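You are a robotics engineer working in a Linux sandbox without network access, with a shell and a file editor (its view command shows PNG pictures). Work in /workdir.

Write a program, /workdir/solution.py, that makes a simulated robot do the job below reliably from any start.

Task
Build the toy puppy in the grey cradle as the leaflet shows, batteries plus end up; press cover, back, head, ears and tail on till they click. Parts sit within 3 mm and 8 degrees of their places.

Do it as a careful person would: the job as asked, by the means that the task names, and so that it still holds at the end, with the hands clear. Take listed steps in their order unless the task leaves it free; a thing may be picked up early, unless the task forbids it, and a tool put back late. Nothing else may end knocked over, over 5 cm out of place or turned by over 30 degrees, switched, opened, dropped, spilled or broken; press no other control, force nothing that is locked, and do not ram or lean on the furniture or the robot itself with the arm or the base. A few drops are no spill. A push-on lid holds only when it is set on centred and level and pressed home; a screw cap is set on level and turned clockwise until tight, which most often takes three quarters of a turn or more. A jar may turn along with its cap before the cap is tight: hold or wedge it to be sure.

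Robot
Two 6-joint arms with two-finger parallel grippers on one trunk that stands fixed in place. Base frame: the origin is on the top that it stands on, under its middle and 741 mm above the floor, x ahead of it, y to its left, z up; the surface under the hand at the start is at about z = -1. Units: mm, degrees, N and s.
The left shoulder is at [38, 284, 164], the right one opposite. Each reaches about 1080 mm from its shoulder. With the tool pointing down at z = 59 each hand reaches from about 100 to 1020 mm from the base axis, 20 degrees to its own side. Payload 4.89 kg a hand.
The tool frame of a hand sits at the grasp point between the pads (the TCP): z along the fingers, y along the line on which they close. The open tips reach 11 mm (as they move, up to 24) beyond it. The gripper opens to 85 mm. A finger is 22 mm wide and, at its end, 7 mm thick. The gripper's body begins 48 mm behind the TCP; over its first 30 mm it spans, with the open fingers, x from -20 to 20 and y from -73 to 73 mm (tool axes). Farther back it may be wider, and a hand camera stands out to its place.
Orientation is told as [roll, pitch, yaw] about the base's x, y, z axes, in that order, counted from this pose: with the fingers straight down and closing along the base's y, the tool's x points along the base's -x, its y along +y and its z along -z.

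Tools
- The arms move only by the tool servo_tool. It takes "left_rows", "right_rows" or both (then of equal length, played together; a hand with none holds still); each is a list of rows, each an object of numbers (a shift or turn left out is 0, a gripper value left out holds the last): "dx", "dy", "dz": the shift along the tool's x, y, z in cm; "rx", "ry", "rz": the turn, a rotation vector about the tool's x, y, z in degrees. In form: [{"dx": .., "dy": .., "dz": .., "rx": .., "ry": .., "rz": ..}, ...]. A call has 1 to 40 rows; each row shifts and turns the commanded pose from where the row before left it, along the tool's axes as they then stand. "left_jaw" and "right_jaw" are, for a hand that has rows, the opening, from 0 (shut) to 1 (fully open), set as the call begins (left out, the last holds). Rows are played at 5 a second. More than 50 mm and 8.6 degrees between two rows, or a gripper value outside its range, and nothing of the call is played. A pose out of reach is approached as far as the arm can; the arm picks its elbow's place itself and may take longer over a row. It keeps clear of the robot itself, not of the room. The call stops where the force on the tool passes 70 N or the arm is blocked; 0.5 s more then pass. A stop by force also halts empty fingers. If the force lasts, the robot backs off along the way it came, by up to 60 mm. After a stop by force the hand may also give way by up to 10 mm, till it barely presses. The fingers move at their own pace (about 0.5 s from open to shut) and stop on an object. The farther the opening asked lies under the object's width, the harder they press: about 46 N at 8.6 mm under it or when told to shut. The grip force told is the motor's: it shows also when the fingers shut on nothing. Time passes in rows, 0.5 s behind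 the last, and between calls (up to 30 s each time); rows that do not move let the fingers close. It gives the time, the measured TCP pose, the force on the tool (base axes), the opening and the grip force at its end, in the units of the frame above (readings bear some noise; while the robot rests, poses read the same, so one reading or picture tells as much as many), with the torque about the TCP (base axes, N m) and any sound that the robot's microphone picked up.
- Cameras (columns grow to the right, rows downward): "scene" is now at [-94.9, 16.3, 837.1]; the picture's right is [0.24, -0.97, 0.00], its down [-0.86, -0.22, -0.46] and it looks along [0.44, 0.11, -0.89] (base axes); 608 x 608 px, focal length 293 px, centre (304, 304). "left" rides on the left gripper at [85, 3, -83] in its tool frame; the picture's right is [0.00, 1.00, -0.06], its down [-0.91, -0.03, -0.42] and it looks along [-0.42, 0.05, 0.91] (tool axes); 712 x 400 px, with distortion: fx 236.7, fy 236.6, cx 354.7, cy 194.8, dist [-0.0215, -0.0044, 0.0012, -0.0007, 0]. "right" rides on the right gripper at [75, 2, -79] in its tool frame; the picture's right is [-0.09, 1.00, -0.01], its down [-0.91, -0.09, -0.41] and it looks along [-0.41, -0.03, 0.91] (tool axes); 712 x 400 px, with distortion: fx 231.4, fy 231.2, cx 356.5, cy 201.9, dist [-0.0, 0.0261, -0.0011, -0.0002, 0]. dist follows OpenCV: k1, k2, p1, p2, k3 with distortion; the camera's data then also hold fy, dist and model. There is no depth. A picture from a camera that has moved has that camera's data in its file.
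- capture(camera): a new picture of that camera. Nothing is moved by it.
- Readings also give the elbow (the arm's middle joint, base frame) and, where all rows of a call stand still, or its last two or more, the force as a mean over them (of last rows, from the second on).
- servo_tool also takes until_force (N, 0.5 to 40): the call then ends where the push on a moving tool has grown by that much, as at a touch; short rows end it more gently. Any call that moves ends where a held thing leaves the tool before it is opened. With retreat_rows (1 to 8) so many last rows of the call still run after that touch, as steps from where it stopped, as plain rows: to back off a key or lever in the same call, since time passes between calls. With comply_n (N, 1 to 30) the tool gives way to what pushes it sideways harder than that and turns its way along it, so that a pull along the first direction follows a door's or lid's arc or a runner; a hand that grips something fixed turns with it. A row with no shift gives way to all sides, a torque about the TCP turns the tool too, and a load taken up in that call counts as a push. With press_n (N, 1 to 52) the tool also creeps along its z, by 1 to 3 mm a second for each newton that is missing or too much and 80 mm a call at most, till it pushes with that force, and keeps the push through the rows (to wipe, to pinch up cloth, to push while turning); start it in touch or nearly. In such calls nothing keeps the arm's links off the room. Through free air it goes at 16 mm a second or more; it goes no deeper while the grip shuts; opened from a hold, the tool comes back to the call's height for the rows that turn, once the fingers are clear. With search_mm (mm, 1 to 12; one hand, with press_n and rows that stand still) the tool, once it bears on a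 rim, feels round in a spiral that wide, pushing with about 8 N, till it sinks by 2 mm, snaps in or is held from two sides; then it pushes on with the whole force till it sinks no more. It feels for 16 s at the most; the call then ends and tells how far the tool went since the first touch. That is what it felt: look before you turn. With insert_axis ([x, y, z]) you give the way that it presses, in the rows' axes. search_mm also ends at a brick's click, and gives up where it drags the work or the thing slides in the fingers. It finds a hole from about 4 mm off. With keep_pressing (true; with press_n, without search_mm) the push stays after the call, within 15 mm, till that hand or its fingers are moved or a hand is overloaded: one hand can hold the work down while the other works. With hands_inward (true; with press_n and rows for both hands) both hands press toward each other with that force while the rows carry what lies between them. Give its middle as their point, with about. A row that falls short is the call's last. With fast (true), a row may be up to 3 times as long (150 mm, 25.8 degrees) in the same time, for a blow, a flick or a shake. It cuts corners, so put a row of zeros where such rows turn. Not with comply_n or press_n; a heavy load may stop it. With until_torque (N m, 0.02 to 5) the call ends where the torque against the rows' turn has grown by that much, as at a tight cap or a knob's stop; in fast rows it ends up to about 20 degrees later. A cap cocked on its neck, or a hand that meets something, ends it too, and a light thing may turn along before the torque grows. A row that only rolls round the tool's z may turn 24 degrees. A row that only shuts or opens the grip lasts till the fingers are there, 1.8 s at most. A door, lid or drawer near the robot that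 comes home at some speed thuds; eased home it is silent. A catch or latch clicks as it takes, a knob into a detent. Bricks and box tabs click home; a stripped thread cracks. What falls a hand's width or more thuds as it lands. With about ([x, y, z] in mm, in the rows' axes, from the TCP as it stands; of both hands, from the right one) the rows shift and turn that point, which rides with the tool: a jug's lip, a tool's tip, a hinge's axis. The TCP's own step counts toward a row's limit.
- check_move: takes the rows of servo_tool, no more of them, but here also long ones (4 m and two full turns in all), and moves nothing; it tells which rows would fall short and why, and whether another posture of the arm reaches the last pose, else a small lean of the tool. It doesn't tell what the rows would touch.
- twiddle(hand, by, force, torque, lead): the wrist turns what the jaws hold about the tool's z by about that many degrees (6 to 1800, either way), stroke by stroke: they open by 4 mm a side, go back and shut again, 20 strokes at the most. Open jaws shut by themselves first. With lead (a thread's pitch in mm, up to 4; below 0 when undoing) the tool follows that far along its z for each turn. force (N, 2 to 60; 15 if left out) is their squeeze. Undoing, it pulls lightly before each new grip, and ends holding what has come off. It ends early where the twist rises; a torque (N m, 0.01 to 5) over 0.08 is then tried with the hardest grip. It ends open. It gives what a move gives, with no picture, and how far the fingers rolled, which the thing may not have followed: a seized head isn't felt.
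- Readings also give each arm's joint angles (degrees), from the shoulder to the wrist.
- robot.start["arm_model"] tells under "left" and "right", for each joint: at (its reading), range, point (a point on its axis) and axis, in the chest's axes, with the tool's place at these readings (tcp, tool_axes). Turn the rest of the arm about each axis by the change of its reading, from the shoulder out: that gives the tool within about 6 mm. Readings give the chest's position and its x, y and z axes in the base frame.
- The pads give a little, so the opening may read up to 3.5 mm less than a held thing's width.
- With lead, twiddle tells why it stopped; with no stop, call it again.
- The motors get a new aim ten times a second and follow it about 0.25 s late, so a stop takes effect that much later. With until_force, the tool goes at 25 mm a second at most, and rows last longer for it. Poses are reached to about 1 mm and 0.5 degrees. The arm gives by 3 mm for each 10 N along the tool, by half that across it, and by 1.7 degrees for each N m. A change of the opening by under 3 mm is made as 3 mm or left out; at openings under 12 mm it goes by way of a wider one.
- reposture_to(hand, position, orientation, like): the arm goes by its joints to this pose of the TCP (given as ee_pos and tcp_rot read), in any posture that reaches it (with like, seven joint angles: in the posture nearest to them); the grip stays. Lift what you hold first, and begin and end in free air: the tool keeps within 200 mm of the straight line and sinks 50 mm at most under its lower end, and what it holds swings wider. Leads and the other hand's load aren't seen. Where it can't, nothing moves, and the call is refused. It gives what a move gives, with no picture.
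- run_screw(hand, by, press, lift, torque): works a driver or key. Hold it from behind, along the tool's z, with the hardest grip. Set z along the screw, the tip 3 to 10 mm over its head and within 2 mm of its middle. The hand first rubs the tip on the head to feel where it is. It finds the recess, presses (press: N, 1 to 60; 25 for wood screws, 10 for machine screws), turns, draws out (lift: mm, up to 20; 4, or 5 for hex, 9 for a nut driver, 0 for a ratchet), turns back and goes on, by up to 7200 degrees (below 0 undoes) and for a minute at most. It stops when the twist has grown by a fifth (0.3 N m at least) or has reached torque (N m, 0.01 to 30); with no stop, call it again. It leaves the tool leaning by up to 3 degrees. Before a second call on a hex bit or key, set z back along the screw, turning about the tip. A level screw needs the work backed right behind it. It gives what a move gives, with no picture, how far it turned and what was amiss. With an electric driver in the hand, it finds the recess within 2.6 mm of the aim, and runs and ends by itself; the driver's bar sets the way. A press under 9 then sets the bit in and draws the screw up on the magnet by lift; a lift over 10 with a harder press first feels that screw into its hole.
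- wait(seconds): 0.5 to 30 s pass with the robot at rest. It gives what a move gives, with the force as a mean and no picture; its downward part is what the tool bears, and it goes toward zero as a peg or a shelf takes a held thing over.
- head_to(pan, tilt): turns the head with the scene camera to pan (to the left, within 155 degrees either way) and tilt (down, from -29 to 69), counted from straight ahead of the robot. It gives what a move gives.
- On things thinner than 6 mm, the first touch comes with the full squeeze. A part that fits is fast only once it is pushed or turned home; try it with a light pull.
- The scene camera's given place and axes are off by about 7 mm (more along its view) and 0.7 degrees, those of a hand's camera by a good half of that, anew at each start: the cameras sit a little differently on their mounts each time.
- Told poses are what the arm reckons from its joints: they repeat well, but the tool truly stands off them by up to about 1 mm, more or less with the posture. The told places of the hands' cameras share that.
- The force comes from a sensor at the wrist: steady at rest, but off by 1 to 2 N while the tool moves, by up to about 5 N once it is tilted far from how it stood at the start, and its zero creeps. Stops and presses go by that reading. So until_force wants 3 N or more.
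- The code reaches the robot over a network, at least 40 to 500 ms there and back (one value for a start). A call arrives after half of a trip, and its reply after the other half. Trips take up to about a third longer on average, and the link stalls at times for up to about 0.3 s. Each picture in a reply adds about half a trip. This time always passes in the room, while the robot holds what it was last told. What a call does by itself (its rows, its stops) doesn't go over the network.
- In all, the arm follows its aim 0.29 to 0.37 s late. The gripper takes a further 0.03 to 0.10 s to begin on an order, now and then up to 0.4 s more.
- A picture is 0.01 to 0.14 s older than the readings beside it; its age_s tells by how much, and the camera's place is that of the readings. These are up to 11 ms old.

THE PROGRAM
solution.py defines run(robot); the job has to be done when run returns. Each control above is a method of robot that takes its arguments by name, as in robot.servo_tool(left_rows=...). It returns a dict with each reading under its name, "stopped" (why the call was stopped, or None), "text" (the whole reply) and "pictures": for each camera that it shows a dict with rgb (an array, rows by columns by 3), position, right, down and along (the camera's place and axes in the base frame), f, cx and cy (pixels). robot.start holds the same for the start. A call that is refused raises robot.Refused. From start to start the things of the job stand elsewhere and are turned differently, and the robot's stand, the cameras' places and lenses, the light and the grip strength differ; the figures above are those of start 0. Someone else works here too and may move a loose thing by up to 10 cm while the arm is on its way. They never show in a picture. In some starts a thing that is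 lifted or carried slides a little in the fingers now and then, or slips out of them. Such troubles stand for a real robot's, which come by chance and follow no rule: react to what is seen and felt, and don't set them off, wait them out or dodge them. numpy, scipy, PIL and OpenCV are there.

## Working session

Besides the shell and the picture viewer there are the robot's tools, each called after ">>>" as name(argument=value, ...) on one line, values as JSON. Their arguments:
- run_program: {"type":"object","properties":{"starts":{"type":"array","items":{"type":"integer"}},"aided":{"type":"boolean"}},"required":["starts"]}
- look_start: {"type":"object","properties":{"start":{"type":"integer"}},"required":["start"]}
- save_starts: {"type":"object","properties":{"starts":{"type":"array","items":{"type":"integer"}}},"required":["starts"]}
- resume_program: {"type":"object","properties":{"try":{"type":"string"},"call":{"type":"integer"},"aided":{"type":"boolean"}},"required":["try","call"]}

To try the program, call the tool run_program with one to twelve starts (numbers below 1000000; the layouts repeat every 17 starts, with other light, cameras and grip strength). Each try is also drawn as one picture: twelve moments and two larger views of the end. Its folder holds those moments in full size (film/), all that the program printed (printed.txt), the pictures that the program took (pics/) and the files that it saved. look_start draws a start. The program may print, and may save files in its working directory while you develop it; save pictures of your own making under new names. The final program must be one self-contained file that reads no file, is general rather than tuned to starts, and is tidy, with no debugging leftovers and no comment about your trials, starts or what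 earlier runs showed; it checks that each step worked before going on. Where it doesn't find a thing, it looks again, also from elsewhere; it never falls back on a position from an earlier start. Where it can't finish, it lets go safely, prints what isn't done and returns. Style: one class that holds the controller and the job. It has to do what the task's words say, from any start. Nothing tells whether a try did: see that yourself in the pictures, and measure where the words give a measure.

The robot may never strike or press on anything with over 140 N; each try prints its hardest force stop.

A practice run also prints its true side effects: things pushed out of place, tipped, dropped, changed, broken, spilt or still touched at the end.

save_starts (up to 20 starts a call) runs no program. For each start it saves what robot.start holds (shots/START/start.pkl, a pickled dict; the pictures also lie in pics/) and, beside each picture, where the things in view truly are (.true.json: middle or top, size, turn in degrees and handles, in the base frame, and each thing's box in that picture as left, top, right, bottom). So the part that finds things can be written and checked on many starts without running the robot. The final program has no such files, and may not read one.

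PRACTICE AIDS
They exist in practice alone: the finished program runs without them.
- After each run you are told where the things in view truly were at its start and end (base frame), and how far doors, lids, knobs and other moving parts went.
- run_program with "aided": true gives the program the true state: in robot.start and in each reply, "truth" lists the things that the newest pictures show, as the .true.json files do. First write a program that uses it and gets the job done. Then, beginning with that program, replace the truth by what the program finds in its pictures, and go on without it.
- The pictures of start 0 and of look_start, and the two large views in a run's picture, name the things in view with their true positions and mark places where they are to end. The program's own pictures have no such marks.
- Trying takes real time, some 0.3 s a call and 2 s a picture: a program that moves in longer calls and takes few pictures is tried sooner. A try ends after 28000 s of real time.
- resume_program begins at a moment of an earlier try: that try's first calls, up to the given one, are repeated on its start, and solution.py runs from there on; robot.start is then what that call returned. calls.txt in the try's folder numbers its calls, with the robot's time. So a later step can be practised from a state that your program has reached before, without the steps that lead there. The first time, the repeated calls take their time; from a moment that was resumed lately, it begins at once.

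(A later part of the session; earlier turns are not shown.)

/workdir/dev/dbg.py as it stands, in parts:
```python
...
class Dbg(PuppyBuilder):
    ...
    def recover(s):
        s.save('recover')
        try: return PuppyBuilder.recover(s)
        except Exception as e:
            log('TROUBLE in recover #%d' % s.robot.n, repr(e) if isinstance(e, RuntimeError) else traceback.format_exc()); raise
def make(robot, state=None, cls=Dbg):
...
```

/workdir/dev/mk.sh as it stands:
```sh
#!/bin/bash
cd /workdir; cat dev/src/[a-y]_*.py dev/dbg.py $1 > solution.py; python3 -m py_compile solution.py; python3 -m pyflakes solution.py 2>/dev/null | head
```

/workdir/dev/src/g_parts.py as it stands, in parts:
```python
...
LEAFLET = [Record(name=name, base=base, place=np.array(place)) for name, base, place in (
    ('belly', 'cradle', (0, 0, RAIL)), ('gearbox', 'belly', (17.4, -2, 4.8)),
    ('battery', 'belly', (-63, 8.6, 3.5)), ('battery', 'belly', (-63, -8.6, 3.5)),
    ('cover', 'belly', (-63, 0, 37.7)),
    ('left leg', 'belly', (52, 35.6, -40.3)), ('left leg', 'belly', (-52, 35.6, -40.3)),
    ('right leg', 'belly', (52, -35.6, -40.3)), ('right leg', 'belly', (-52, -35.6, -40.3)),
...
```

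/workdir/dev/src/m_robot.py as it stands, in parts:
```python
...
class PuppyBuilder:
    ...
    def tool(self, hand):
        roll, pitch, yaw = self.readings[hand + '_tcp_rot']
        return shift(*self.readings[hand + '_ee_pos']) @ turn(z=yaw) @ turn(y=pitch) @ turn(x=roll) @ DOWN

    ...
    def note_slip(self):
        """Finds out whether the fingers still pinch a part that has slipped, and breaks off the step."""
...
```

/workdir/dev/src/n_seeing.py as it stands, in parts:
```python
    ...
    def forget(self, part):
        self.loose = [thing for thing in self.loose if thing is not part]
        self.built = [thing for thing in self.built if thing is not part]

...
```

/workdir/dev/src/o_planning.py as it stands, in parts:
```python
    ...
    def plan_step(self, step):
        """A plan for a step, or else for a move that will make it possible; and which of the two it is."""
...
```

>>> resume_program(try="027_start112", call=111, aided=true)

```text
start 112: the program ran to its end; ended at 309 s after 1 calls; force stops 0; side effects: none; picture: runs/030_start112/film.png
truly, at the start (base frame, mm): belly shell middle [149.0, 191.0, 18.0], turned 90.0 degrees; tested gearbox middle [247.0, 161.0, 38.0], turned -144.0 degrees; green battery middle [459.0, -337.0, 23.0], turned -142.0 degrees; green battery middle [423.0, -380.0, 23.0], turned -106.0 degrees; left leg middle [352.0, -384.0, 37.0], turned -102.0 degrees; left leg middle [228.0, -358.0, 37.0], turned 144.0 degrees; right leg middle [378.0, -307.0, 37.0], turned -79.0 degrees; right leg middle [281.0, -292.0, 37.0], turned -86.0 degrees; red collar middle [364.0, -501.0, 1.0], turned 17.0 degrees; battery cover middle [418.0, -438.0, 7.0], turned 99.0 degrees; back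 shell middle [337.0, 202.0, 41.0], turned 103.0 degrees; puppy head middle [243.0, 294.0, 24.0], turned -154.0 degrees; brown ear middle [209.0, -429.0, 12.0], turned 9.0 degrees; brown ear middle [254.0, -458.0, 12.0], turned 6.0 degrees; puppy tail middle [323.0, -460.0, 21.0], turned -69.0 degrees; puppy leaflet middle [632.0, -135.0, 129.0], turned -90.0 degrees
truly, at the end (base frame, mm): belly shell middle [165.0, -60.0, 14.0], turned 120.0 degrees; tested gearbox middle [247.0, 161.0, 38.0], turned -144.0 degrees; green battery middle [459.0, -337.0, 23.0], turned -142.0 degrees; green battery middle [423.0, -380.0, 23.0], turned -106.0 degrees; left leg middle [352.0, -384.0, 37.0], turned -102.0 degrees; left leg middle [228.0, -358.0, 37.0], turned 144.0 degrees; right leg middle [378.0, -307.0, 37.0], turned -79.0 degrees; right leg middle [281.0, -292.0, 37.0], turned -86.0 degrees; red collar middle [364.0, -501.0, 1.0], turned 17.0 degrees; battery cover middle [418.0, -438.0, 7.0], turned 99.0 degrees; back shell middle [337.0, 202.0, 41.0], turned 103.0 degrees; puppy head middle [243.0, 294.0, 24.0], turned -154.0 degrees; brown ear middle [209.0, -429.0, 12.0], turned 9.0 degrees; brown ear middle [254.0, -458.0, 12.0], turned 6.0 degrees; puppy tail middle [323.0, -460.0, 21.0], turned -69.0 degrees; limb tray middle [328.0, -397.0, -2.0], turned -114.0 degrees
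Stopped: Can't get local object 'run.<locals>.<lambda>'
Not done: belly not fitted
```

```bash
cd /workdir && cat > dev/res.sh <<'E'
#!/bin/bash
# res.sh run call steps
cat > /workdir/dev/x4.py <<P
class X(Dbg):
    n=0
    def steps_left(s): q=Dbg.steps_left(s); return q[:max(0,len(q)-X.n)]
def run(robot):
    b=make(robot,'/workdir/runs/$1/state_$2.pk',X); X.n=len(b.steps_left())-$3; b.run()
P
bash /workdir/dev/mk.sh dev/x4.py
E
bash dev/res.sh 027_start112 42 1
```

```text
(no output)
```

>>> resume_program(try="027_start112", call=42, aided=true)

```text
start 112: the program ran to its end; ended at 178 s after 28 calls; force stops 0; side effects: none; picture: runs/031_start112/film.png
truly, at the start (base frame, mm): belly shell middle [149.0, 191.0, 18.0], turned 90.0 degrees; tested gearbox middle [247.0, 161.0, 38.0], turned -144.0 degrees; green battery middle [459.0, -337.0, 23.0], turned -142.0 degrees; green battery middle [423.0, -380.0, 23.0], turned -106.0 degrees; left leg middle [352.0, -384.0, 37.0], turned -102.0 degrees; left leg middle [228.0, -358.0, 37.0], turned 144.0 degrees; right leg middle [378.0, -307.0, 37.0], turned -79.0 degrees; right leg middle [281.0, -292.0, 37.0], turned -86.0 degrees; red collar middle [364.0, -501.0, 1.0], turned 17.0 degrees; battery cover middle [418.0, -438.0, 7.0], turned 99.0 degrees; back shell middle [337.0, 202.0, 41.0], turned 103.0 degrees; puppy head middle [243.0, 294.0, 24.0], turned -154.0 degrees; brown ear middle [209.0, -429.0, 12.0], turned 9.0 degrees; brown ear middle [254.0, -458.0, 12.0], turned 6.0 degrees; puppy tail middle [323.0, -460.0, 21.0], turned -69.0 degrees; puppy leaflet middle [632.0, -135.0, 129.0], turned -90.0 degrees
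truly, at the end (base frame, mm): belly shell middle [310.0, -82.0, 66.0], turned -88.0 degrees; tested gearbox middle [247.0, 161.0, 38.0], turned -144.0 degrees; green battery middle [459.0, -337.0, 23.0], turned -142.0 degrees; green battery middle [423.0, -380.0, 23.0], turned -106.0 degrees; left leg middle [352.0, -384.0, 37.0], turned -102.0 degrees; left leg middle [228.0, -358.0, 37.0], turned 144.0 degrees; right leg middle [378.0, -307.0, 37.0], turned -79.0 degrees; right leg middle [281.0, -292.0, 37.0], turned -86.0 degrees; red collar middle [364.0, -501.0, 1.0], turned 17.0 degrees; battery cover middle [418.0, -438.0, 7.0], turned 99.0 degrees; back shell middle [337.0, 202.0, 41.0], turned 103.0 degrees; puppy head middle [243.0, 294.0, 24.0], turned -154.0 degrees; brown ear middle [209.0, -429.0, 12.0], turned 9.0 degrees; brown ear middle [254.0, -458.0, 12.0], turned 6.0 degrees; puppy tail middle [323.0, -460.0, 21.0], turned -69.0 degrees; limb tray middle [328.0, -397.0, -2.0], turned -114.0 degrees
The puppy is built.
```

```bash
cd /workdir && grep "press_n\|INSERT\|INSPECT\|TROUBLE\|slack" runs/031_*/log.txt | cut -c1-170; bash dev/res.sh 027_start112 111 1
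```

```text
   belly s022,s023 x [ 0.6 -0.4  0.1 -0.2 -0.9 -0. ] m 2.03 slack [-0.  -0.9  0.6]
   #61 t158 l 8 [308.8 -48.9  87.6] lean [-26.  -1.] yaw 91.5 err [ 0.3  0.9 -3.9] F [0.02 4.99 4.1 ] w 62.4 {'press_n': 8.3}   
   #62 t160 l 8 [309.1 -47.4  83.7] lean [-26.9  -1.2] yaw 91.5 err [-0.  -0.9 -4.7] F [-0.16 -0.1   7.09] w 62.4 {'press_n': 11.3}   
   #63 t162 l 8 [309.1 -48.3  79. ] lean [-25.6  -1.1] yaw 91.7 err [-0.4  0.4  0.8] F [0.44 0.39 1.43] w 62.4 {'press_n': 1.3}   
INSERT touch:10.3 8(4):6.4 11(7):1.7 1(1):2.5 [-0.1  1. ]
INSPECT belly True [ 0.4 -0.3  0.4] [ 0.1 -0.1  0. ] [2.22, 2.21, 2.22] 
```

>>> resume_program(try="027_start112", call=111, aided=true)

```text
start 112: the program ran to its end; ended at 365 s after 26 calls; force stops 0; side effects: none; picture: runs/032_start112/film.png
truly, at the start (base frame, mm): belly shell middle [149.0, 191.0, 18.0], turned 90.0 degrees; tested gearbox middle [247.0, 161.0, 38.0], turned -144.0 degrees; green battery middle [459.0, -337.0, 23.0], turned -142.0 degrees; green battery middle [423.0, -380.0, 23.0], turned -106.0 degrees; left leg middle [352.0, -384.0, 37.0], turned -102.0 degrees; left leg middle [228.0, -358.0, 37.0], turned 144.0 degrees; right leg middle [378.0, -307.0, 37.0], turned -79.0 degrees; right leg middle [281.0, -292.0, 37.0], turned -86.0 degrees; red collar middle [364.0, -501.0, 1.0], turned 17.0 degrees; battery cover middle [418.0, -438.0, 7.0], turned 99.0 degrees; back shell middle [337.0, 202.0, 41.0], turned 103.0 degrees; puppy head middle [243.0, 294.0, 24.0], turned -154.0 degrees; brown ear middle [209.0, -429.0, 12.0], turned 9.0 degrees; brown ear middle [254.0, -458.0, 12.0], turned 6.0 degrees; puppy tail middle [323.0, -460.0, 21.0], turned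 -69.0 degrees; puppy leaflet middle [632.0, -135.0, 129.0], turned -90.0 degrees
truly, at the end (base frame, mm): belly shell middle [310.0, -81.0, 66.0], turned -89.0 degrees; tested gearbox middle [247.0, 161.0, 38.0], turned -144.0 degrees; green battery middle [459.0, -337.0, 23.0], turned -142.0 degrees; green battery middle [423.0, -380.0, 23.0], turned -106.0 degrees; left leg middle [352.0, -384.0, 37.0], turned -102.0 degrees; left leg middle [228.0, -358.0, 37.0], turned 144.0 degrees; right leg middle [378.0, -307.0, 37.0], turned -79.0 degrees; right leg middle [281.0, -292.0, 37.0], turned -86.0 degrees; red collar middle [364.0, -501.0, 1.0], turned 17.0 degrees; battery cover middle [418.0, -438.0, 7.0], turned 99.0 degrees; back shell middle [337.0, 202.0, 41.0], turned 103.0 degrees; puppy head middle [243.0, 294.0, 24.0], turned -154.0 degrees; brown ear middle [209.0, -429.0, 12.0], turned 9.0 degrees; brown ear middle [254.0, -458.0, 12.0], turned 6.0 degrees; puppy tail middle [323.0, -460.0, 21.0], turned -69.0 degrees; limb tray middle [328.0, -397.0, -2.0], turned -114.0 degrees
The puppy is built.
```

```bash
cd /workdir && cat > dev/x4.py <<'E'
class X(Dbg):
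    def steps_left(s): q=Dbg.steps_left(s); return q[:max(0,len(q)-14)]
def run(robot):
    b=make(robot,'/workdir/runs/027_start112/state_111.pk',X); pl,_=b.plan_step(LEAFLET[0]); b.forget(pl.part)
    b.held=Record(hand=pl.hand,part=pl.part,pose=inv(pl.hold.tool),hold=pl.hold); b.aim['right']=b.tool('right')
    try: b.note_slip()
    except RuntimeError as e: print(e)
    b.recover(); b.run()
E
bash dev/mk.sh dev/x4.py
```

```text
(no output)
```

>>> resume_program(try="027_start112", call=118, aided=true)

```text
start 112: the program ran to its end; ended at 467 s after 41 calls; force stops 0; side effects: none; picture: runs/033_start112/film.png
truly, at the start (base frame, mm): belly shell middle [149.0, 191.0, 18.0], turned 90.0 degrees; tested gearbox middle [247.0, 161.0, 38.0], turned -144.0 degrees; green battery middle [459.0, -337.0, 23.0], turned -142.0 degrees; green battery middle [423.0, -380.0, 23.0], turned -106.0 degrees; left leg middle [352.0, -384.0, 37.0], turned -102.0 degrees; left leg middle [228.0, -358.0, 37.0], turned 144.0 degrees; right leg middle [378.0, -307.0, 37.0], turned -79.0 degrees; right leg middle [281.0, -292.0, 37.0], turned -86.0 degrees; red collar middle [364.0, -501.0, 1.0], turned 17.0 degrees; battery cover middle [418.0, -438.0, 7.0], turned 99.0 degrees; back shell middle [337.0, 202.0, 41.0], turned 103.0 degrees; puppy head middle [243.0, 294.0, 24.0], turned -154.0 degrees; brown ear middle [209.0, -429.0, 12.0], turned 9.0 degrees; brown ear middle [254.0, -458.0, 12.0], turned 6.0 degrees; puppy tail middle [323.0, -460.0, 21.0], turned -69.0 degrees; puppy leaflet middle [632.0, -135.0, 129.0], turned -90.0 degrees
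truly, at the end (base frame, mm): belly shell middle [310.0, -81.0, 66.0], turned -88.0 degrees; tested gearbox middle [247.0, 161.0, 38.0], turned -144.0 degrees; green battery middle [459.0, -337.0, 23.0], turned -142.0 degrees; green battery middle [423.0, -380.0, 23.0], turned -106.0 degrees; left leg middle [352.0, -384.0, 37.0], turned -102.0 degrees; left leg middle [228.0, -358.0, 37.0], turned 144.0 degrees; right leg middle [378.0, -307.0, 37.0], turned -79.0 degrees; right leg middle [281.0, -292.0, 37.0], turned -86.0 degrees; red collar middle [364.0, -501.0, 1.0], turned 17.0 degrees; battery cover middle [418.0, -438.0, 7.0], turned 99.0 degrees; back shell middle [337.0, 202.0, 41.0], turned 103.0 degrees; puppy head middle [243.0, 294.0, 24.0], turned -154.0 degrees; brown ear middle [209.0, -429.0, 12.0], turned 9.0 degrees; brown ear middle [254.0, -458.0, 12.0], turned 6.0 degrees; puppy tail middle [323.0, -460.0, 21.0], turned -69.0 degrees; limb tray middle [328.0, -397.0, -2.0], turned -114.0 degrees
it slipped in the fingers
The puppy is built.
```

```bash
cd /workdir && ls dev/src && wc -l dev/src/* && cat dev/mk.sh dev/final.sh dev/x1.py && ls runs | tail -5
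```

```text
a_geometry.py
b_models.py
c_arm.py
d_vision.py
e_furniture.py
f_finding.py
g_parts.py
m_robot.py
n_seeing.py
o_planning.py
p_job.py
   81 dev/src/a_geometry.py
  232 dev/src/b_models.py
  152 dev/src/c_arm.py
  148 dev/src/d_vision.py
  129 dev/src/e_furniture.py
   80 dev/src/f_finding.py
  109 dev/src/g_parts.py
  339 dev/src/m_robot.py
  166 dev/src/n_seeing.py
  176 dev/src/o_planning.py
  329 dev/src/p_job.py
 1941 total
#!/bin/bash
cd /workdir; cat dev/src/[a-y]_*.py dev/dbg.py $1 > solution.py; python3 -m py_compile solution.py; python3 -m pyflakes solution.py 2>/dev/null | head
#!/bin/bash
cd /workdir; python3 - <<'P'
import glob,re
parts=[open(f).read().strip('\n') for f in sorted(glob.glob('dev/src/[a-y]_*.py'))]
s=parts[0]
for p in parts[1:]: s+=('\n\n' if p.startswith('    ') else '\n\n\n')+p
open('solution.py','w').write(s+'\n\n\ndef run(robot):\n    PuppyBuilder(robot).run()\n')
P
python3 -m py_compile solution.py; python3 dev/lint.py
def run(robot):
    make(robot).run()
029_start112
030_start112
031_start112
032_start112
033_start112
```

```bash
cd /workdir && cat dev/src/m_robot.py dev/src/n_seeing.py
```

```text
# ------------------------------------------------------------------ the controller and job

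CERTAIN, CONVINCING, PLAUSIBLE = 1.7, 1.0, 0.75  # matches of model and pictures
ATTEMPTS = 12
ARM_ERROR = np.array([0.6, 0.6, 0.6, 0.1, 0.1, 0.1])
PLAY = np.array([0.7, 0.7, 0.3, 0.3, 0.2, 1.5])  # of the puppy in its cradle
SLIPS = [(slid, 0, slid, 0, swung, 0) for swung in sorted(range(-56, 57, 8), key=abs)
         for slid in (0, 3.5, -3.5, 7, -7)] + [(0, 0, 0, rolled, 0, 0) for rolled in (8, -8, 16, -16)]


def rest_pose(hand):
    return shift(400, 560 * HANDS[hand], 360) @ DOWN


def stow_poses(hand):
    """The way to a posture that turns an arm's shoulder away from the table."""
    side = HANDS[hand]
    return [shift(x, y * side, z) @ turn(z=yaw * side) @ DOWN for x, y, z, yaw in (
        (300, 300, 600, -20), (130, 220, 620, -45), (20, 220, 620, -70), (-80, 270, 620, -90))]


def viewpoint(point, distance, azimuth, elevation, low=10):
    """The tool pose whose camera has the point that many degrees off its axis, away from the fingers."""
    eye = shift(*point) @ turn(z=azimuth) @ turn(y=elevation) @ shift(-distance)
    return shift(*eye[:3, 3]) @ turn(z=azimuth) @ turn(y=elevation - 65 - low) @ DOWN @ shift(-80, 0, 81)


def favourite(fits, lead):
    """The first of the fits, unless another one matches better by the given factor."""
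    return max(fits, key=lambda fit: fit.match * (lead if fit is fits[0] else 1))


def agree(first, second):
    """Whether two fits have come to much the same pose."""
    gap = inv(first.pose) @ second.pose
    return norm(gap[:3, 3]) + norm(rotation_vector(gap)) < 7


def distinct(fits):
    """The fits, best first, without those that only repeat a better one."""
    kept = []
    for fit in sorted(fits, key=lambda fit: -fit.match):
        if not any(agree(better, fit) for better in kept):
            kept.append(fit)
    return kept


class PuppyBuilder:
    """Drives both arms and builds the puppy. A step that cannot be done raises RuntimeError."""

    def __init__(self, robot):
        self.robot = robot
        self.readings = robot.start
        self.aim = {hand: self.tool(hand) for hand in HANDS}
        self.told_mount = {hand: inv(self.tool(hand)) @ camera_pose(robot.start['pictures'][hand])
                           for hand in HANDS}
        self.mount = dict(self.told_mount)
        self.focal = {hand: robot.start['pictures'][hand]['f'] for hand in HANDS}
        self.cast = dict.fromkeys(HANDS, 0)
        self.open_gripper = make_mesh(gripper_solids(76))
        self.stowed = None
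        self.held = None
        self.cradle = None
        self.scale = 1.0
        self.meshes = {}
        self.table = 0.0
        self.trays = []
        self.furniture = np.zeros((0, 3))
        self.keep_out = MAST
        self.loose = []
        self.built = []
        self.snapped = False
        self.tare = np.zeros(3)
        self.spot = np.zeros(3)
        self.failed_grips = []
        self.bearings = itertools.cycle((0, 0, 25, -25))

    # ---- moving

    def tool(self, hand):
        roll, pitch, yaw = self.readings[hand + '_tcp_rot']
        return shift(*self.readings[hand + '_ee_pos']) @ turn(z=yaw) @ turn(y=pitch) @ turn(x=roll) @ DOWN

    def opening(self, hand):
        return float(np.clip(self.readings[hand + '_grip_width'], 0, 85))

    def holding(self, hand):
        return self.held is not None and self.held.hand == hand

    def force(self, hand):
        return np.array(self.readings.get(hand + '_mean force', self.readings[hand + '_contact_force']))

    def play(self, hand, poses, opening=None, **options):
        """Moves a hand through the poses; tells whether it got to the last one unstopped."""
        if opening is not None:
            options[hand + '_jaw'] = float(np.clip(opening / 85, 0, 1))
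        start = self.aim[hand]
        rows = rows_along(start, poses)
        for first in range(0, len(rows), 40):
            self.readings = self.robot.servo_tool(**{hand + '_rows': rows[first:first + 40]}, **options)
            self.snapped |= any(sound in str(self.readings.get('heard')) for sound in ('snap', 'click'))
            if self.readings['stopped']:
                break
        tool, stopped = self.tool(hand), self.readings['stopped']
        arrived = not stopped and norm((tool - poses[-1])[:3, 3]) < 8 + 0.35 * norm(self.force(hand))
        if stopped and "row's line" in stopped:
            way = unit((poses[-1] - [start, *poses][-2])[:3, 3])
            self.aim[hand] = shift(*way * (way @ (tool - poses[-1])[:3, 3])) @ poses[-1]
        elif arrived and 'press_n' not in options and norm(self.force(hand)) > 5:
            self.aim[hand] = poses[-1]
        else:
            self.aim[hand] = tool
        if self.held and (self.opening(self.held.hand) < self.held.hold.width / 2 or 'held thing' in (stopped or '')):
            self.note_slip()
        return arrived

    def note_slip(self):
        """Finds out whether the fingers still pinch a part that has slipped, and breaks off the step."""
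        held, self.readings = self.held, self.robot.wait(seconds=1)
        self.spot = carry(self.tool(held.hand) @ held.pose, held.part.mesh.middle)
        held.hold.width = self.opening(held.hand)
        if held.hold.width < 1:
            self.held = None
        raise RuntimeError('it slipped in the fingers' if self.held else 'it slipped out of the fingers')

    def move(self, hand, goal, stride=20, opening=None, **options):
        """Moves a hand straight to a pose, after the other hand has left if it would be in the way."""
        if self.arm_gap(hand, goal) < min(0, self.arm_gap(hand, goal, rest_pose(other(hand))) - 1):
            self.retire(other(hand))
        return self.play(hand, leg_of_path(hand, self.aim[hand], goal, stride), opening, **options)

    def things(self, without=None):
        return [thing for thing in [self.cradle, *self.built, *self.loose] if thing and thing is not without]

    def obstacles(self, without=None):
        return np.vstack([self.furniture] + [tray.rim for tray in self.trays]
                         + [carry(thing.pose, thing.mesh.bulk) for thing in self.things(without)])

    def room(self, tool, boxes, obstacles):
        """How far boxes round the hand are from the table and the obstacles."""
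        return min(box_gap(tool, boxes, obstacles), box_bottom(tool, boxes) - self.floor(tool[:3, 3]) + 0.5)

    def own_boxes(self, hand):
        """Boxes round a hand, however far it is opened, or round the hand and what it holds."""
        if not self.holding(hand):
            return hand_boxes(85, 0)
        middles, halves = hand_boxes(self.opening(hand), self.opening(hand))
        corners = carry(self.held.pose, self.held.part.mesh.corners)
        return (np.vstack([middles, (corners.min(0) + corners.max(0)) / 2]),
                np.vstack([halves, np.ptp(corners, axis=0) / 2]))

    def arm_gap(self, hand, tool, beside=None):
        """How far an arm is from touching anything while the other hand is at the pose beside."""
        arm = posture(hand, tool)
        if not arm:
            return -np.inf
        neighbour = posture(other(hand), self.aim[other(hand)] if beside is None else beside)
        return min(arm.gap, sphere_gap(arm.body, neighbour.body) if neighbour else np.inf,
                   sphere_gap(arm.limb, self.keep_out), (arm.limb[:, 2] - arm.limb[:, 3]).min() - self.table - 55)

    def load_room(self, hand, tool):
        """How far what a hand holds is from the robot."""
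        if not self.holding(hand):
            return np.inf
        return load_gap(hand, tool, self.held.part.mesh, self.held.pose, self.aim[other(hand)])

    def passable(self, hand, path):
        """Whether the arm can follow a path, and what it holds comes no nearer the robot than it has to."""
        gaps = [self.load_room(hand, tool) for tool in [self.aim[hand], *path]]
        return (min(gaps) >= min(0, gaps[0] - 2, gaps[-1] - 2)
                and all(self.arm_gap(hand, tool) > 0 for tool in path[2:]))

    def route(self, hand, goal):
        """A free path to a pose: up as little as needed, across, if need be by the table's middle, and down."""
        start, boxes, obstacles = self.aim[hand], self.own_boxes(hand), self.obstacles()[::2]
        low, high = sorted((start[2, 3], goal[2, 3]))
        for drift, level, lean, detour in itertools.product((0, 25, 50, 80) if self.held else (0,),
                                                            np.arange(low, high + 260, 20), (1, 0), (False, True)):
            over = [shift(*pose[:2, 3], max(level, pose[2, 3])) @ turn(*(lean - 1) * lean_and_yaw(pose)[0])
                    @ attitude(pose) for pose in (shift(drift) @ start, goal)]
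            if detour:
                over[1:1] = [swung_to(hand, pose, 370, 200 * HANDS[hand]) for pose in over]
            rise = path_through(hand, [start, over[0]], 10) if drift else []
            if (all(self.room(pose, boxes, obstacles) > 18 for pose in over + path_through(hand, over, 20))
                    and all(self.room(pose, boxes, obstacles) > 6 for pose in rise)):
                path = path_through(hand, [start, over[0], *over, over[-1], goal], 20 if drift else 40)
                if self.passable(hand, path):
                    return path
        return None

    def travel(self, hand, goal, opening=None):
        """Takes a hand through free air to a pose; tells whether it arrived."""
        path = self.route(hand, goal)
        return path is not None and self.play(hand, path, opening)

    def go(self, hand, goal, opening=None):
        if not self.travel(hand, goal, opening):
            raise RuntimeError(f'the {hand} hand did not get to its place')

    def lift(self, hand, **options):
        """Raises a hand clear of everything; tells whether nothing held it back."""
        goal = self.clear_above(self.aim[hand], self.own_boxes(hand))
        return goal is self.aim[hand] or self.move(hand, goal, 10, **options)

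    def back_off(self, hand):
        """Moves a hemmed-in hand straight to where its arm has the most room; tells whether it got there."""
        start, boxes, obstacles = self.aim[hand], self.own_boxes(hand), self.obstacles()[::2]
        ways = [unit(np.array(way, float)) for way in itertools.product((-1, 0, 1), (-1, 0, 1), (0, 1)) if any(way)]
        paths = [[shift(*way * length) @ start for length in range(15, 151, 15)] for way in ways]
        paths = [path for path in paths if all(self.room(tool, boxes, obstacles) > 15 for tool in path)]
        gaps = [sum(min(self.arm_gap(hand, tool), self.load_room(hand, tool), 40) for tool in path)
                for path in paths]
        return bool(paths) and self.play(hand, paths[np.argmax(gaps)], until_force=10)

    def retire(self, hand):
        """Takes a hand to its own side: high up if it is empty, low if it holds something."""
        goal = rest_pose(hand)
        if self.holding(hand):
            goal = self.clear_above(shift(340, 170 * HANDS[hand], 60) @ DOWN, self.own_boxes(hand))
        return (norm((self.aim[hand] - goal)[:3, 3]) < 20 or self.travel(hand, goal)
                or self.back_off(hand) and self.travel(hand, goal))

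    def make_way(self, hand, stow=False):
        """Makes a hand ready for work and takes the other one out of its way."""
        idle = other(hand)
        if self.stowed and not (self.stowed == idle and stow):
            self.retire(other(self.stowed))
            self.follow(self.stowed, stow_poses(self.stowed)[::-1] + [rest_pose(self.stowed)])
            self.stowed = None
        if not self.stowed:
            if not self.retire(idle) or stow:
                self.retire(hand)
                self.retire(idle)
            if stow:
                self.stowed = idle
                self.follow(idle, [rest_pose(idle)] + stow_poses(idle))

    def follow(self, hand, stations):
        """Moves a hand along the stations, from the nearest one on."""
        nearest = np.argmin([norm((pose - self.aim[hand])[:3, 3]) for pose in stations])
        self.play(hand, path_through(hand, [self.aim[hand]] + stations[nearest:], 30))

    # ---- looking

    def look(self, hand):
        """A new picture from a hand's camera, with all that is needed to measure in it."""
        picture = self.robot.capture(camera=hand)['pictures'][hand]
        tool = camera_pose(picture) @ inv(self.told_mount[hand])
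        image = cv2.GaussianBlur(picture['rgb'].astype(np.float32), (0, 0), 0.6)
        return Record(hand=hand, tool=tool, mount=self.mount[hand], pose=tool @ self.mount[hand],
                      image=image, tones=tones_of(image) - self.cast[hand],
                      focal=np.array([picture['f'], picture.get('fy', picture['f'])]),
                      centre=np.array([picture['cx'], picture['cy']]),
                      distortion=np.array(picture.get('dist', np.zeros(5))),
                      opening=self.opening(hand), gripper=make_mesh(gripper_solids(self.opening(hand))))

    def look_at(self, hand, point, distance, azimuth, elevation):
        """A picture of a point from about that side, or None if the hand cannot get there."""
        obstacles = self.obstacles()
        for farther, round_by in itertools.product((0, 40, 90), (0, 20, -20, 40, -40, 60, -60)):
            pose = viewpoint(point, distance + farther, azimuth + round_by, elevation)
            if (self.arm_gap(hand, pose) > 15 and self.room(pose, self.own_boxes(hand), obstacles) > 20
                    and self.travel(hand, pose, None if self.held else 76)):
                return self.look(hand)
        return None

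    def remount(self, views):
        for view in views:
            view.mount = self.mount[view.hand]
            view.pose = view.tool @ view.mount

    def overview(self, ahead, aside):
        """Pictures of the whole table from both hands."""
        for hand in sorted(HANDS, key=lambda hand: -HANDS[hand] * self.aim[hand][1, 3]):
            self.move(hand, shift(z=max(0, 350 - self.aim[hand][2, 3])) @ self.aim[hand], 40, 76)
            self.move(hand, viewpoint((ahead, aside * HANDS[hand], 0), 440, 0, 80, 5), 40)
        return [self.look(hand) for hand in HANDS]

    def find_furniture(self):
        """Finds cradle, trays and leaflet, and calibrates the cameras on the way."""
        close_ups = (215, -85, 60), (215, 0, 50), (210, 0, 90), (210, 85, 75)
        for ahead, aside in ((320, 250), (280, 200), (370, 290)):
            wide = self.overview(ahead, aside)
            self.mount = {view.hand: mount_by_fingers(view) for view in wide}
            self.remount(wide)
            pose, scale, _ = find_cradle(wide)
            self.furniture = find_leaflet(wide, pose)
            views = list(wide)
            for hand, side in HANDS.items():
                self.make_way(hand)
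                views += [self.look_at(hand, carry(pose, (0, 0, 30)), distance, azimuth * side, elevation)
                          for distance, azimuth, elevation in close_ups]
            if self.calibrate([view for view in views if view], pose, scale):
                self.table = self.cradle.pose[2, 3] - 7
                self.trays = find_trays(wide, self.cradle.pose)
                self.furniture = find_leaflet(wide, self.cradle.pose)
                puppy = spheres((*carry(self.cradle.pose, [(-60, 0, 135), (55, 0, 175)]), 35))
                self.keep_out = np.vstack([puppy, np.insert(self.furniture[::2], 3, 0, axis=1)])
                return
        raise RuntimeError('the cradle was not found')

    def calibrate(self, views, pose, scale):
        """Finds the cradle's pose, the toy's size and the cameras' mounts and colour casts."""
        cradle = make_mesh(SOLIDS['cradle'])
        items = [(view, cradle, ()) for view in views]
        items += [(view, make_mesh(finger_solids(view.opening)), None) for view in views[:2]]
        first = {'left': 7, 'right': 13}

        def seen(x):
            mounts = {hand: inv(nudged(self.mount[hand], x[i:i + 6])) for hand, i in first.items()}
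            whole = nudged(pose, x) @ stretch(scale + x[6] / 100)
            return [mounts[view.hand] @ shift(*slack) @ (inv(view.tool) @ whole if mesh is cradle else np.eye(4))
                    for (view, mesh, _), slack in zip(items, x[19:].reshape(-1, 3))]

        spread = [8, 8, 8, 0.05, 0.05, 3, 4] + [2, 2, 2, 0.5, 0.5, 0.5] * 2 + [0.15] * 3 * len(views) + [0.3] * 6
        fit = fit_edges(items, seen, spread, (14, 10, 7, 5, 3, 2, 2))
        if fit.weights.mean() < 0.35:
            return False
        self.mount = {hand: nudged(self.mount[hand], fit.x[i:i + 6]) for hand, i in first.items()}
        self.remount(views)
        self.scale = scale + fit.x[6] / 100
        self.meshes = make_meshes(self.scale)
        self.cradle = Record(kind='cradle', mesh=self.meshes['cradle'], pose=nudged(pose, fit.x))
        for hand in HANDS:
            tones = [surface_tones(view, self.cradle.mesh, (), inv(view.pose) @ self.cradle.pose)[0]
                     for view in views if view.hand == hand]
            self.cast[hand] = np.float32(np.median(np.vstack(tones), 0) - CRADLE_TONE)
        return True

    def look_round(self, point, zoom=1.2):
        """Pictures of the neighbourhood of a point from above and from three sides."""
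        hand = 'left' if point[1] > self.cradle.pose[1, 3] / 2 else 'right'
        self.make_way(hand)
        distance = np.clip(zoom * self.focal[hand], 210 * zoom, 300 * zoom)
        bearing = next(self.bearings)
        views = [self.look_at(hand, point, distance, (azimuth + bearing) * HANDS[hand], elevation)
                 for azimuth, elevation in ((110, 62), (0, 90), (-10, 62), (-120, 62))]
        return [view for view in views if view]


    # ---- finding and measuring parts

    def screens(self, view, thing):
        """What may hide a thing in a view."""
        sight = np.linspace(middle_of(thing), view.pose[:3, 3], 12)
        near = [screen for screen in self.things(thing) + ([self.held.part] if self.held else [])
                if screen is not thing and norm(sight - middle_of(screen), axis=1).min()
                < norm(thing.mesh.half) + norm(screen.mesh.half)]
        hand = other(view.hand)
        if self.holding(hand):
            near.append(Record(mesh=make_mesh(gripper_solids(self.opening(hand))), pose=self.tool(hand)))
        return near

    def measure(self, views, part, spread, pivot=None, anchors=(), reaches=(6, 4, 3, 2)):
        """Fits a part to the views, moving it about the pivot; the anchors tie the views to the puppy.

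        Gives its pose, how well edges and colours match, and the slack: how the puppy is displaced,
        by its play in the cradle and by the error of the first view's arm.
        """
        centre = shift(*middle_of(part))
        pivot = centre if pivot is None else pivot
        hub = shift(*middle_of(anchors[-1])) if anchors else centre
        pairs = list(itertools.product([part, *anchors], range(len(views))))

        def unpack(x):
            errors = [about(centre, six) for six in x[12:].reshape(-1, 6)]
            return about(pivot, x) @ part.pose, errors, [error @ about(hub, x[6:]) for error in errors]

        def seen(x):
            pose, errors, slacks = unpack(x)
            if self.held and self.held.part is part:
                pose = inv(slacks[0]) @ pose
            return [inv(views[i].pose) @ (errors if thing is self.cradle else slacks)[i]
                    @ (pose if thing is part else thing.pose) for thing, i in pairs]

        items = [(views[i], thing.mesh, self.screens(views[i], thing)) for thing, i in pairs]
        play, error = PLAY * (len(anchors) > 1), ARM_ERROR * (len(anchors) > 0)
        fit = fit_edges(items, seen, [*spread, *play, *np.tile(error, len(views))], reaches)
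        pose, _, slacks = unpack(fit.x)
        own = fit.weights[fit.items < len(views)]
        skin = np.concatenate([likeness(*surface_tones(*item, at))
                               for item, at in zip(items[:len(views)], seen(fit.x))])
        edges, colours = own.sum() / (len(own) + 5), skin.sum() / (len(skin) + 2)
        return Record(pose=pose, slack=slacks[0], x=fit.x[:6],
                      match=edges * np.sqrt(colours) / KINDS[part.kind].match,
                      evidence=(own - 0.2).sum() * np.sqrt(colours),
                      exposed=min(len(own), len(skin)) > 25)

    def anchors(self, part):
        """The cradle and the part of the puppy that is to take the given one."""
        base = next(step.base for step in LEAFLET if step.name == part.kind)
        return [self.cradle] + [thing for thing in self.built if thing.kind == base]

    def floor(self, points):
        """The height of the table, a tray or the cradle's plate under the points."""
        plates = [(tray.pose, tray.half, 4) for tray in self.trays]
        plates += [(self.cradle.pose, self.cradle.mesh.half[:2], 7)] if self.cradle else []
        return self.table + sum(height * (abs(carry(inv(pose), points)[..., :2]) < half).all(-1)
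                                for pose, half, height in plates)

    def free_places(self, centre, reach, step):
        """Points of the floor round a centre where nothing stands."""
        steps = np.arange(-reach, reach + 1, step)
        places = carry(centre, np.stack(np.meshgrid(steps, steps, [0.0]), -1).reshape(-1, 3))
        places = places[KDTree(self.furniture[:, :2]).query(places[:, :2])[0] > 25]
        places[:, 2] = self.floor(places)
        obstacles = self.obstacles()
        raised = obstacles[obstacles[:, 2] > self.table + RIM + 0.5]
        return places[KDTree(raised[:, :2]).query(places[:, :2])[0] > 3]

    def candidates(self, views, name, centre, reach, most, attitudes=(np.eye(4),)):
        """Fitted guesses at where a part of that name lies."""
        mesh, found = self.meshes[name], []
        places = self.free_places(centre, reach, 4.5 if mesh.half[0] > 30 else 3)
        for rest in attitudes if len(places) else ():
            for pose in guess_poses(views, mesh, rest, places, turns_of(name, mesh, rest), most):
                part = Record(kind=name, mesh=mesh, pose=pose)
                fits = [self.measure(views, part, leeway(part, 3, 0.3, 0, 30), reaches=(6, 4, 3, 3, 2))]
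                if len(attitudes) > 1:
                    askew = self.measure(views, part, leeway(part, 3, 3, 8, 30), reaches=(8, 6, 4, 3, 3, 2))
                    corners = carry(askew.pose, mesh.corners)
                    fits += [askew] * bool(-4.5 < (corners[:, 2] - self.floor(corners)).min() < 8)
                part.fit = favourite(fits, 1.12)
                part.pose = part.fit.pose
                found.append(part)
        return [part for part in found if not self.clashes(part)]

    def clashes(self, part):
        """Whether a part would lie inside a known thing."""
        gaps = KDTree(self.obstacles(part)).query(carry(part.pose, part.mesh.cloud))[0]
        return np.mean(gaps < 4) > 0.25

    def find(self, views, wanted, centre, reach, least=PLAUSIBLE, fallen=False):
        """Adds those of the wanted parts that show in the views to the known ones."""
        wanted = sorted(wanted, key=lambda name: (name == 'cover', -norm(self.meshes[name].half).round()))
        for _, alike in itertools.groupby(wanted, lambda name: name.split()[-1]):
            alike, found = list(alike), []
            for name in sorted(set(alike)):
                attitudes = rests(name, self.meshes[name])[:None if fallen else 1]
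                found += self.candidates(views, name, centre, reach, 2 + len(alike), attitudes)
            for part in sorted(found, key=lambda part: -part.fit.evidence * (1 + 0.1 * upright(part.pose))):
                if part.kind in alike and part.fit.match > least and not self.clashes(part):
                    alike.remove(part.kind)
                    self.loose.append(part)

    def in_stock(self, name):
        return [part for part in self.loose if part.kind == name]

    def missing(self):
        names = [step.name for step in LEAFLET]
        for part in self.loose + self.built + ([self.held.part] if self.held else []):
            names.remove(part.kind)
        return names

    def forget(self, part):
        self.loose = [thing for thing in self.loose if thing is not part]
        self.built = [thing for thing in self.built if thing is not part]

    def take_stock(self):
        """Finds the kit: the big parts lie in one tray and the small ones in the other."""
        big = [name for name in self.missing() if self.meshes[name].half[0] > 30]
        views = [self.look_round(carry(tray.pose, (0, 0, 28))) for tray in self.trays]
        backs = [self.candidates(seen, 'back', tray.pose, tray.half.max(), 2) for seen, tray in zip(views, self.trays)]
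        with_back = np.argmax([max((part.fit.match for part in parts), default=0) for parts in backs])
        for i, (seen, tray) in enumerate(zip(views, self.trays)):
            wanted = [name for name in self.missing() if (name in big) == (i == with_back)]
            self.find(seen, wanted, tray.pose, tray.half.max())
            self.trays[i] = fit_tray(tray, seen, self.things())
        for tray in self.trays:
            if self.missing():
                self.survey(tray.pose[:3, 3])

    def survey(self, spot, least=CONVINCING, verify=False):
        """Looks round a spot, forgets the parts that have left it and finds the missing ones that lie there.

        To verify, each doubtful find has to show again in pictures centred on it.
        """
        views = self.look_round(np.array([*spot[:2], self.table + 28]))
        if len(views) < 2:
            return
        for part in self.loose + [part for part in self.built if not self.locked(part)]:
            if norm((middle_of(part) - spot)[:2]) < 170:
                fit = self.measure(views, part, leeway(part, 2, 0.3, 0.3, 8))
                if fit.exposed and fit.match < PLAUSIBLE:
                    self.forget(part)
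        known = len(self.loose)
        self.find(views, self.missing(), shift(*spot), 135, least, fallen=True)
        for part in self.loose[known:]:
            if verify and part.fit.match < CERTAIN:
                self.forget(part)
                self.survey(middle_of(part))

    def search(self, name):
        """Looks for a missing part all over the table, first in the trays, then outward from the last trouble."""
        spots = [np.array([x, self.cradle.pose[1, 3] / 2 + y, 0]) for x in (170, 410) for y in range(-480, 481, 240)]
        spots = [spot for group in ([tray.pose[:3, 3] for tray in self.trays], spots)
                 for spot in sorted(group, key=lambda spot: norm(spot - self.spot))]
        for spot in spots:
            self.survey(spot, PLAUSIBLE, verify=True)
            if self.in_stock(name):
                return
        self.survey(self.spot, PLAUSIBLE)
        if not self.in_stock(name):
            raise LookupError(f'the {name} was not found')
```

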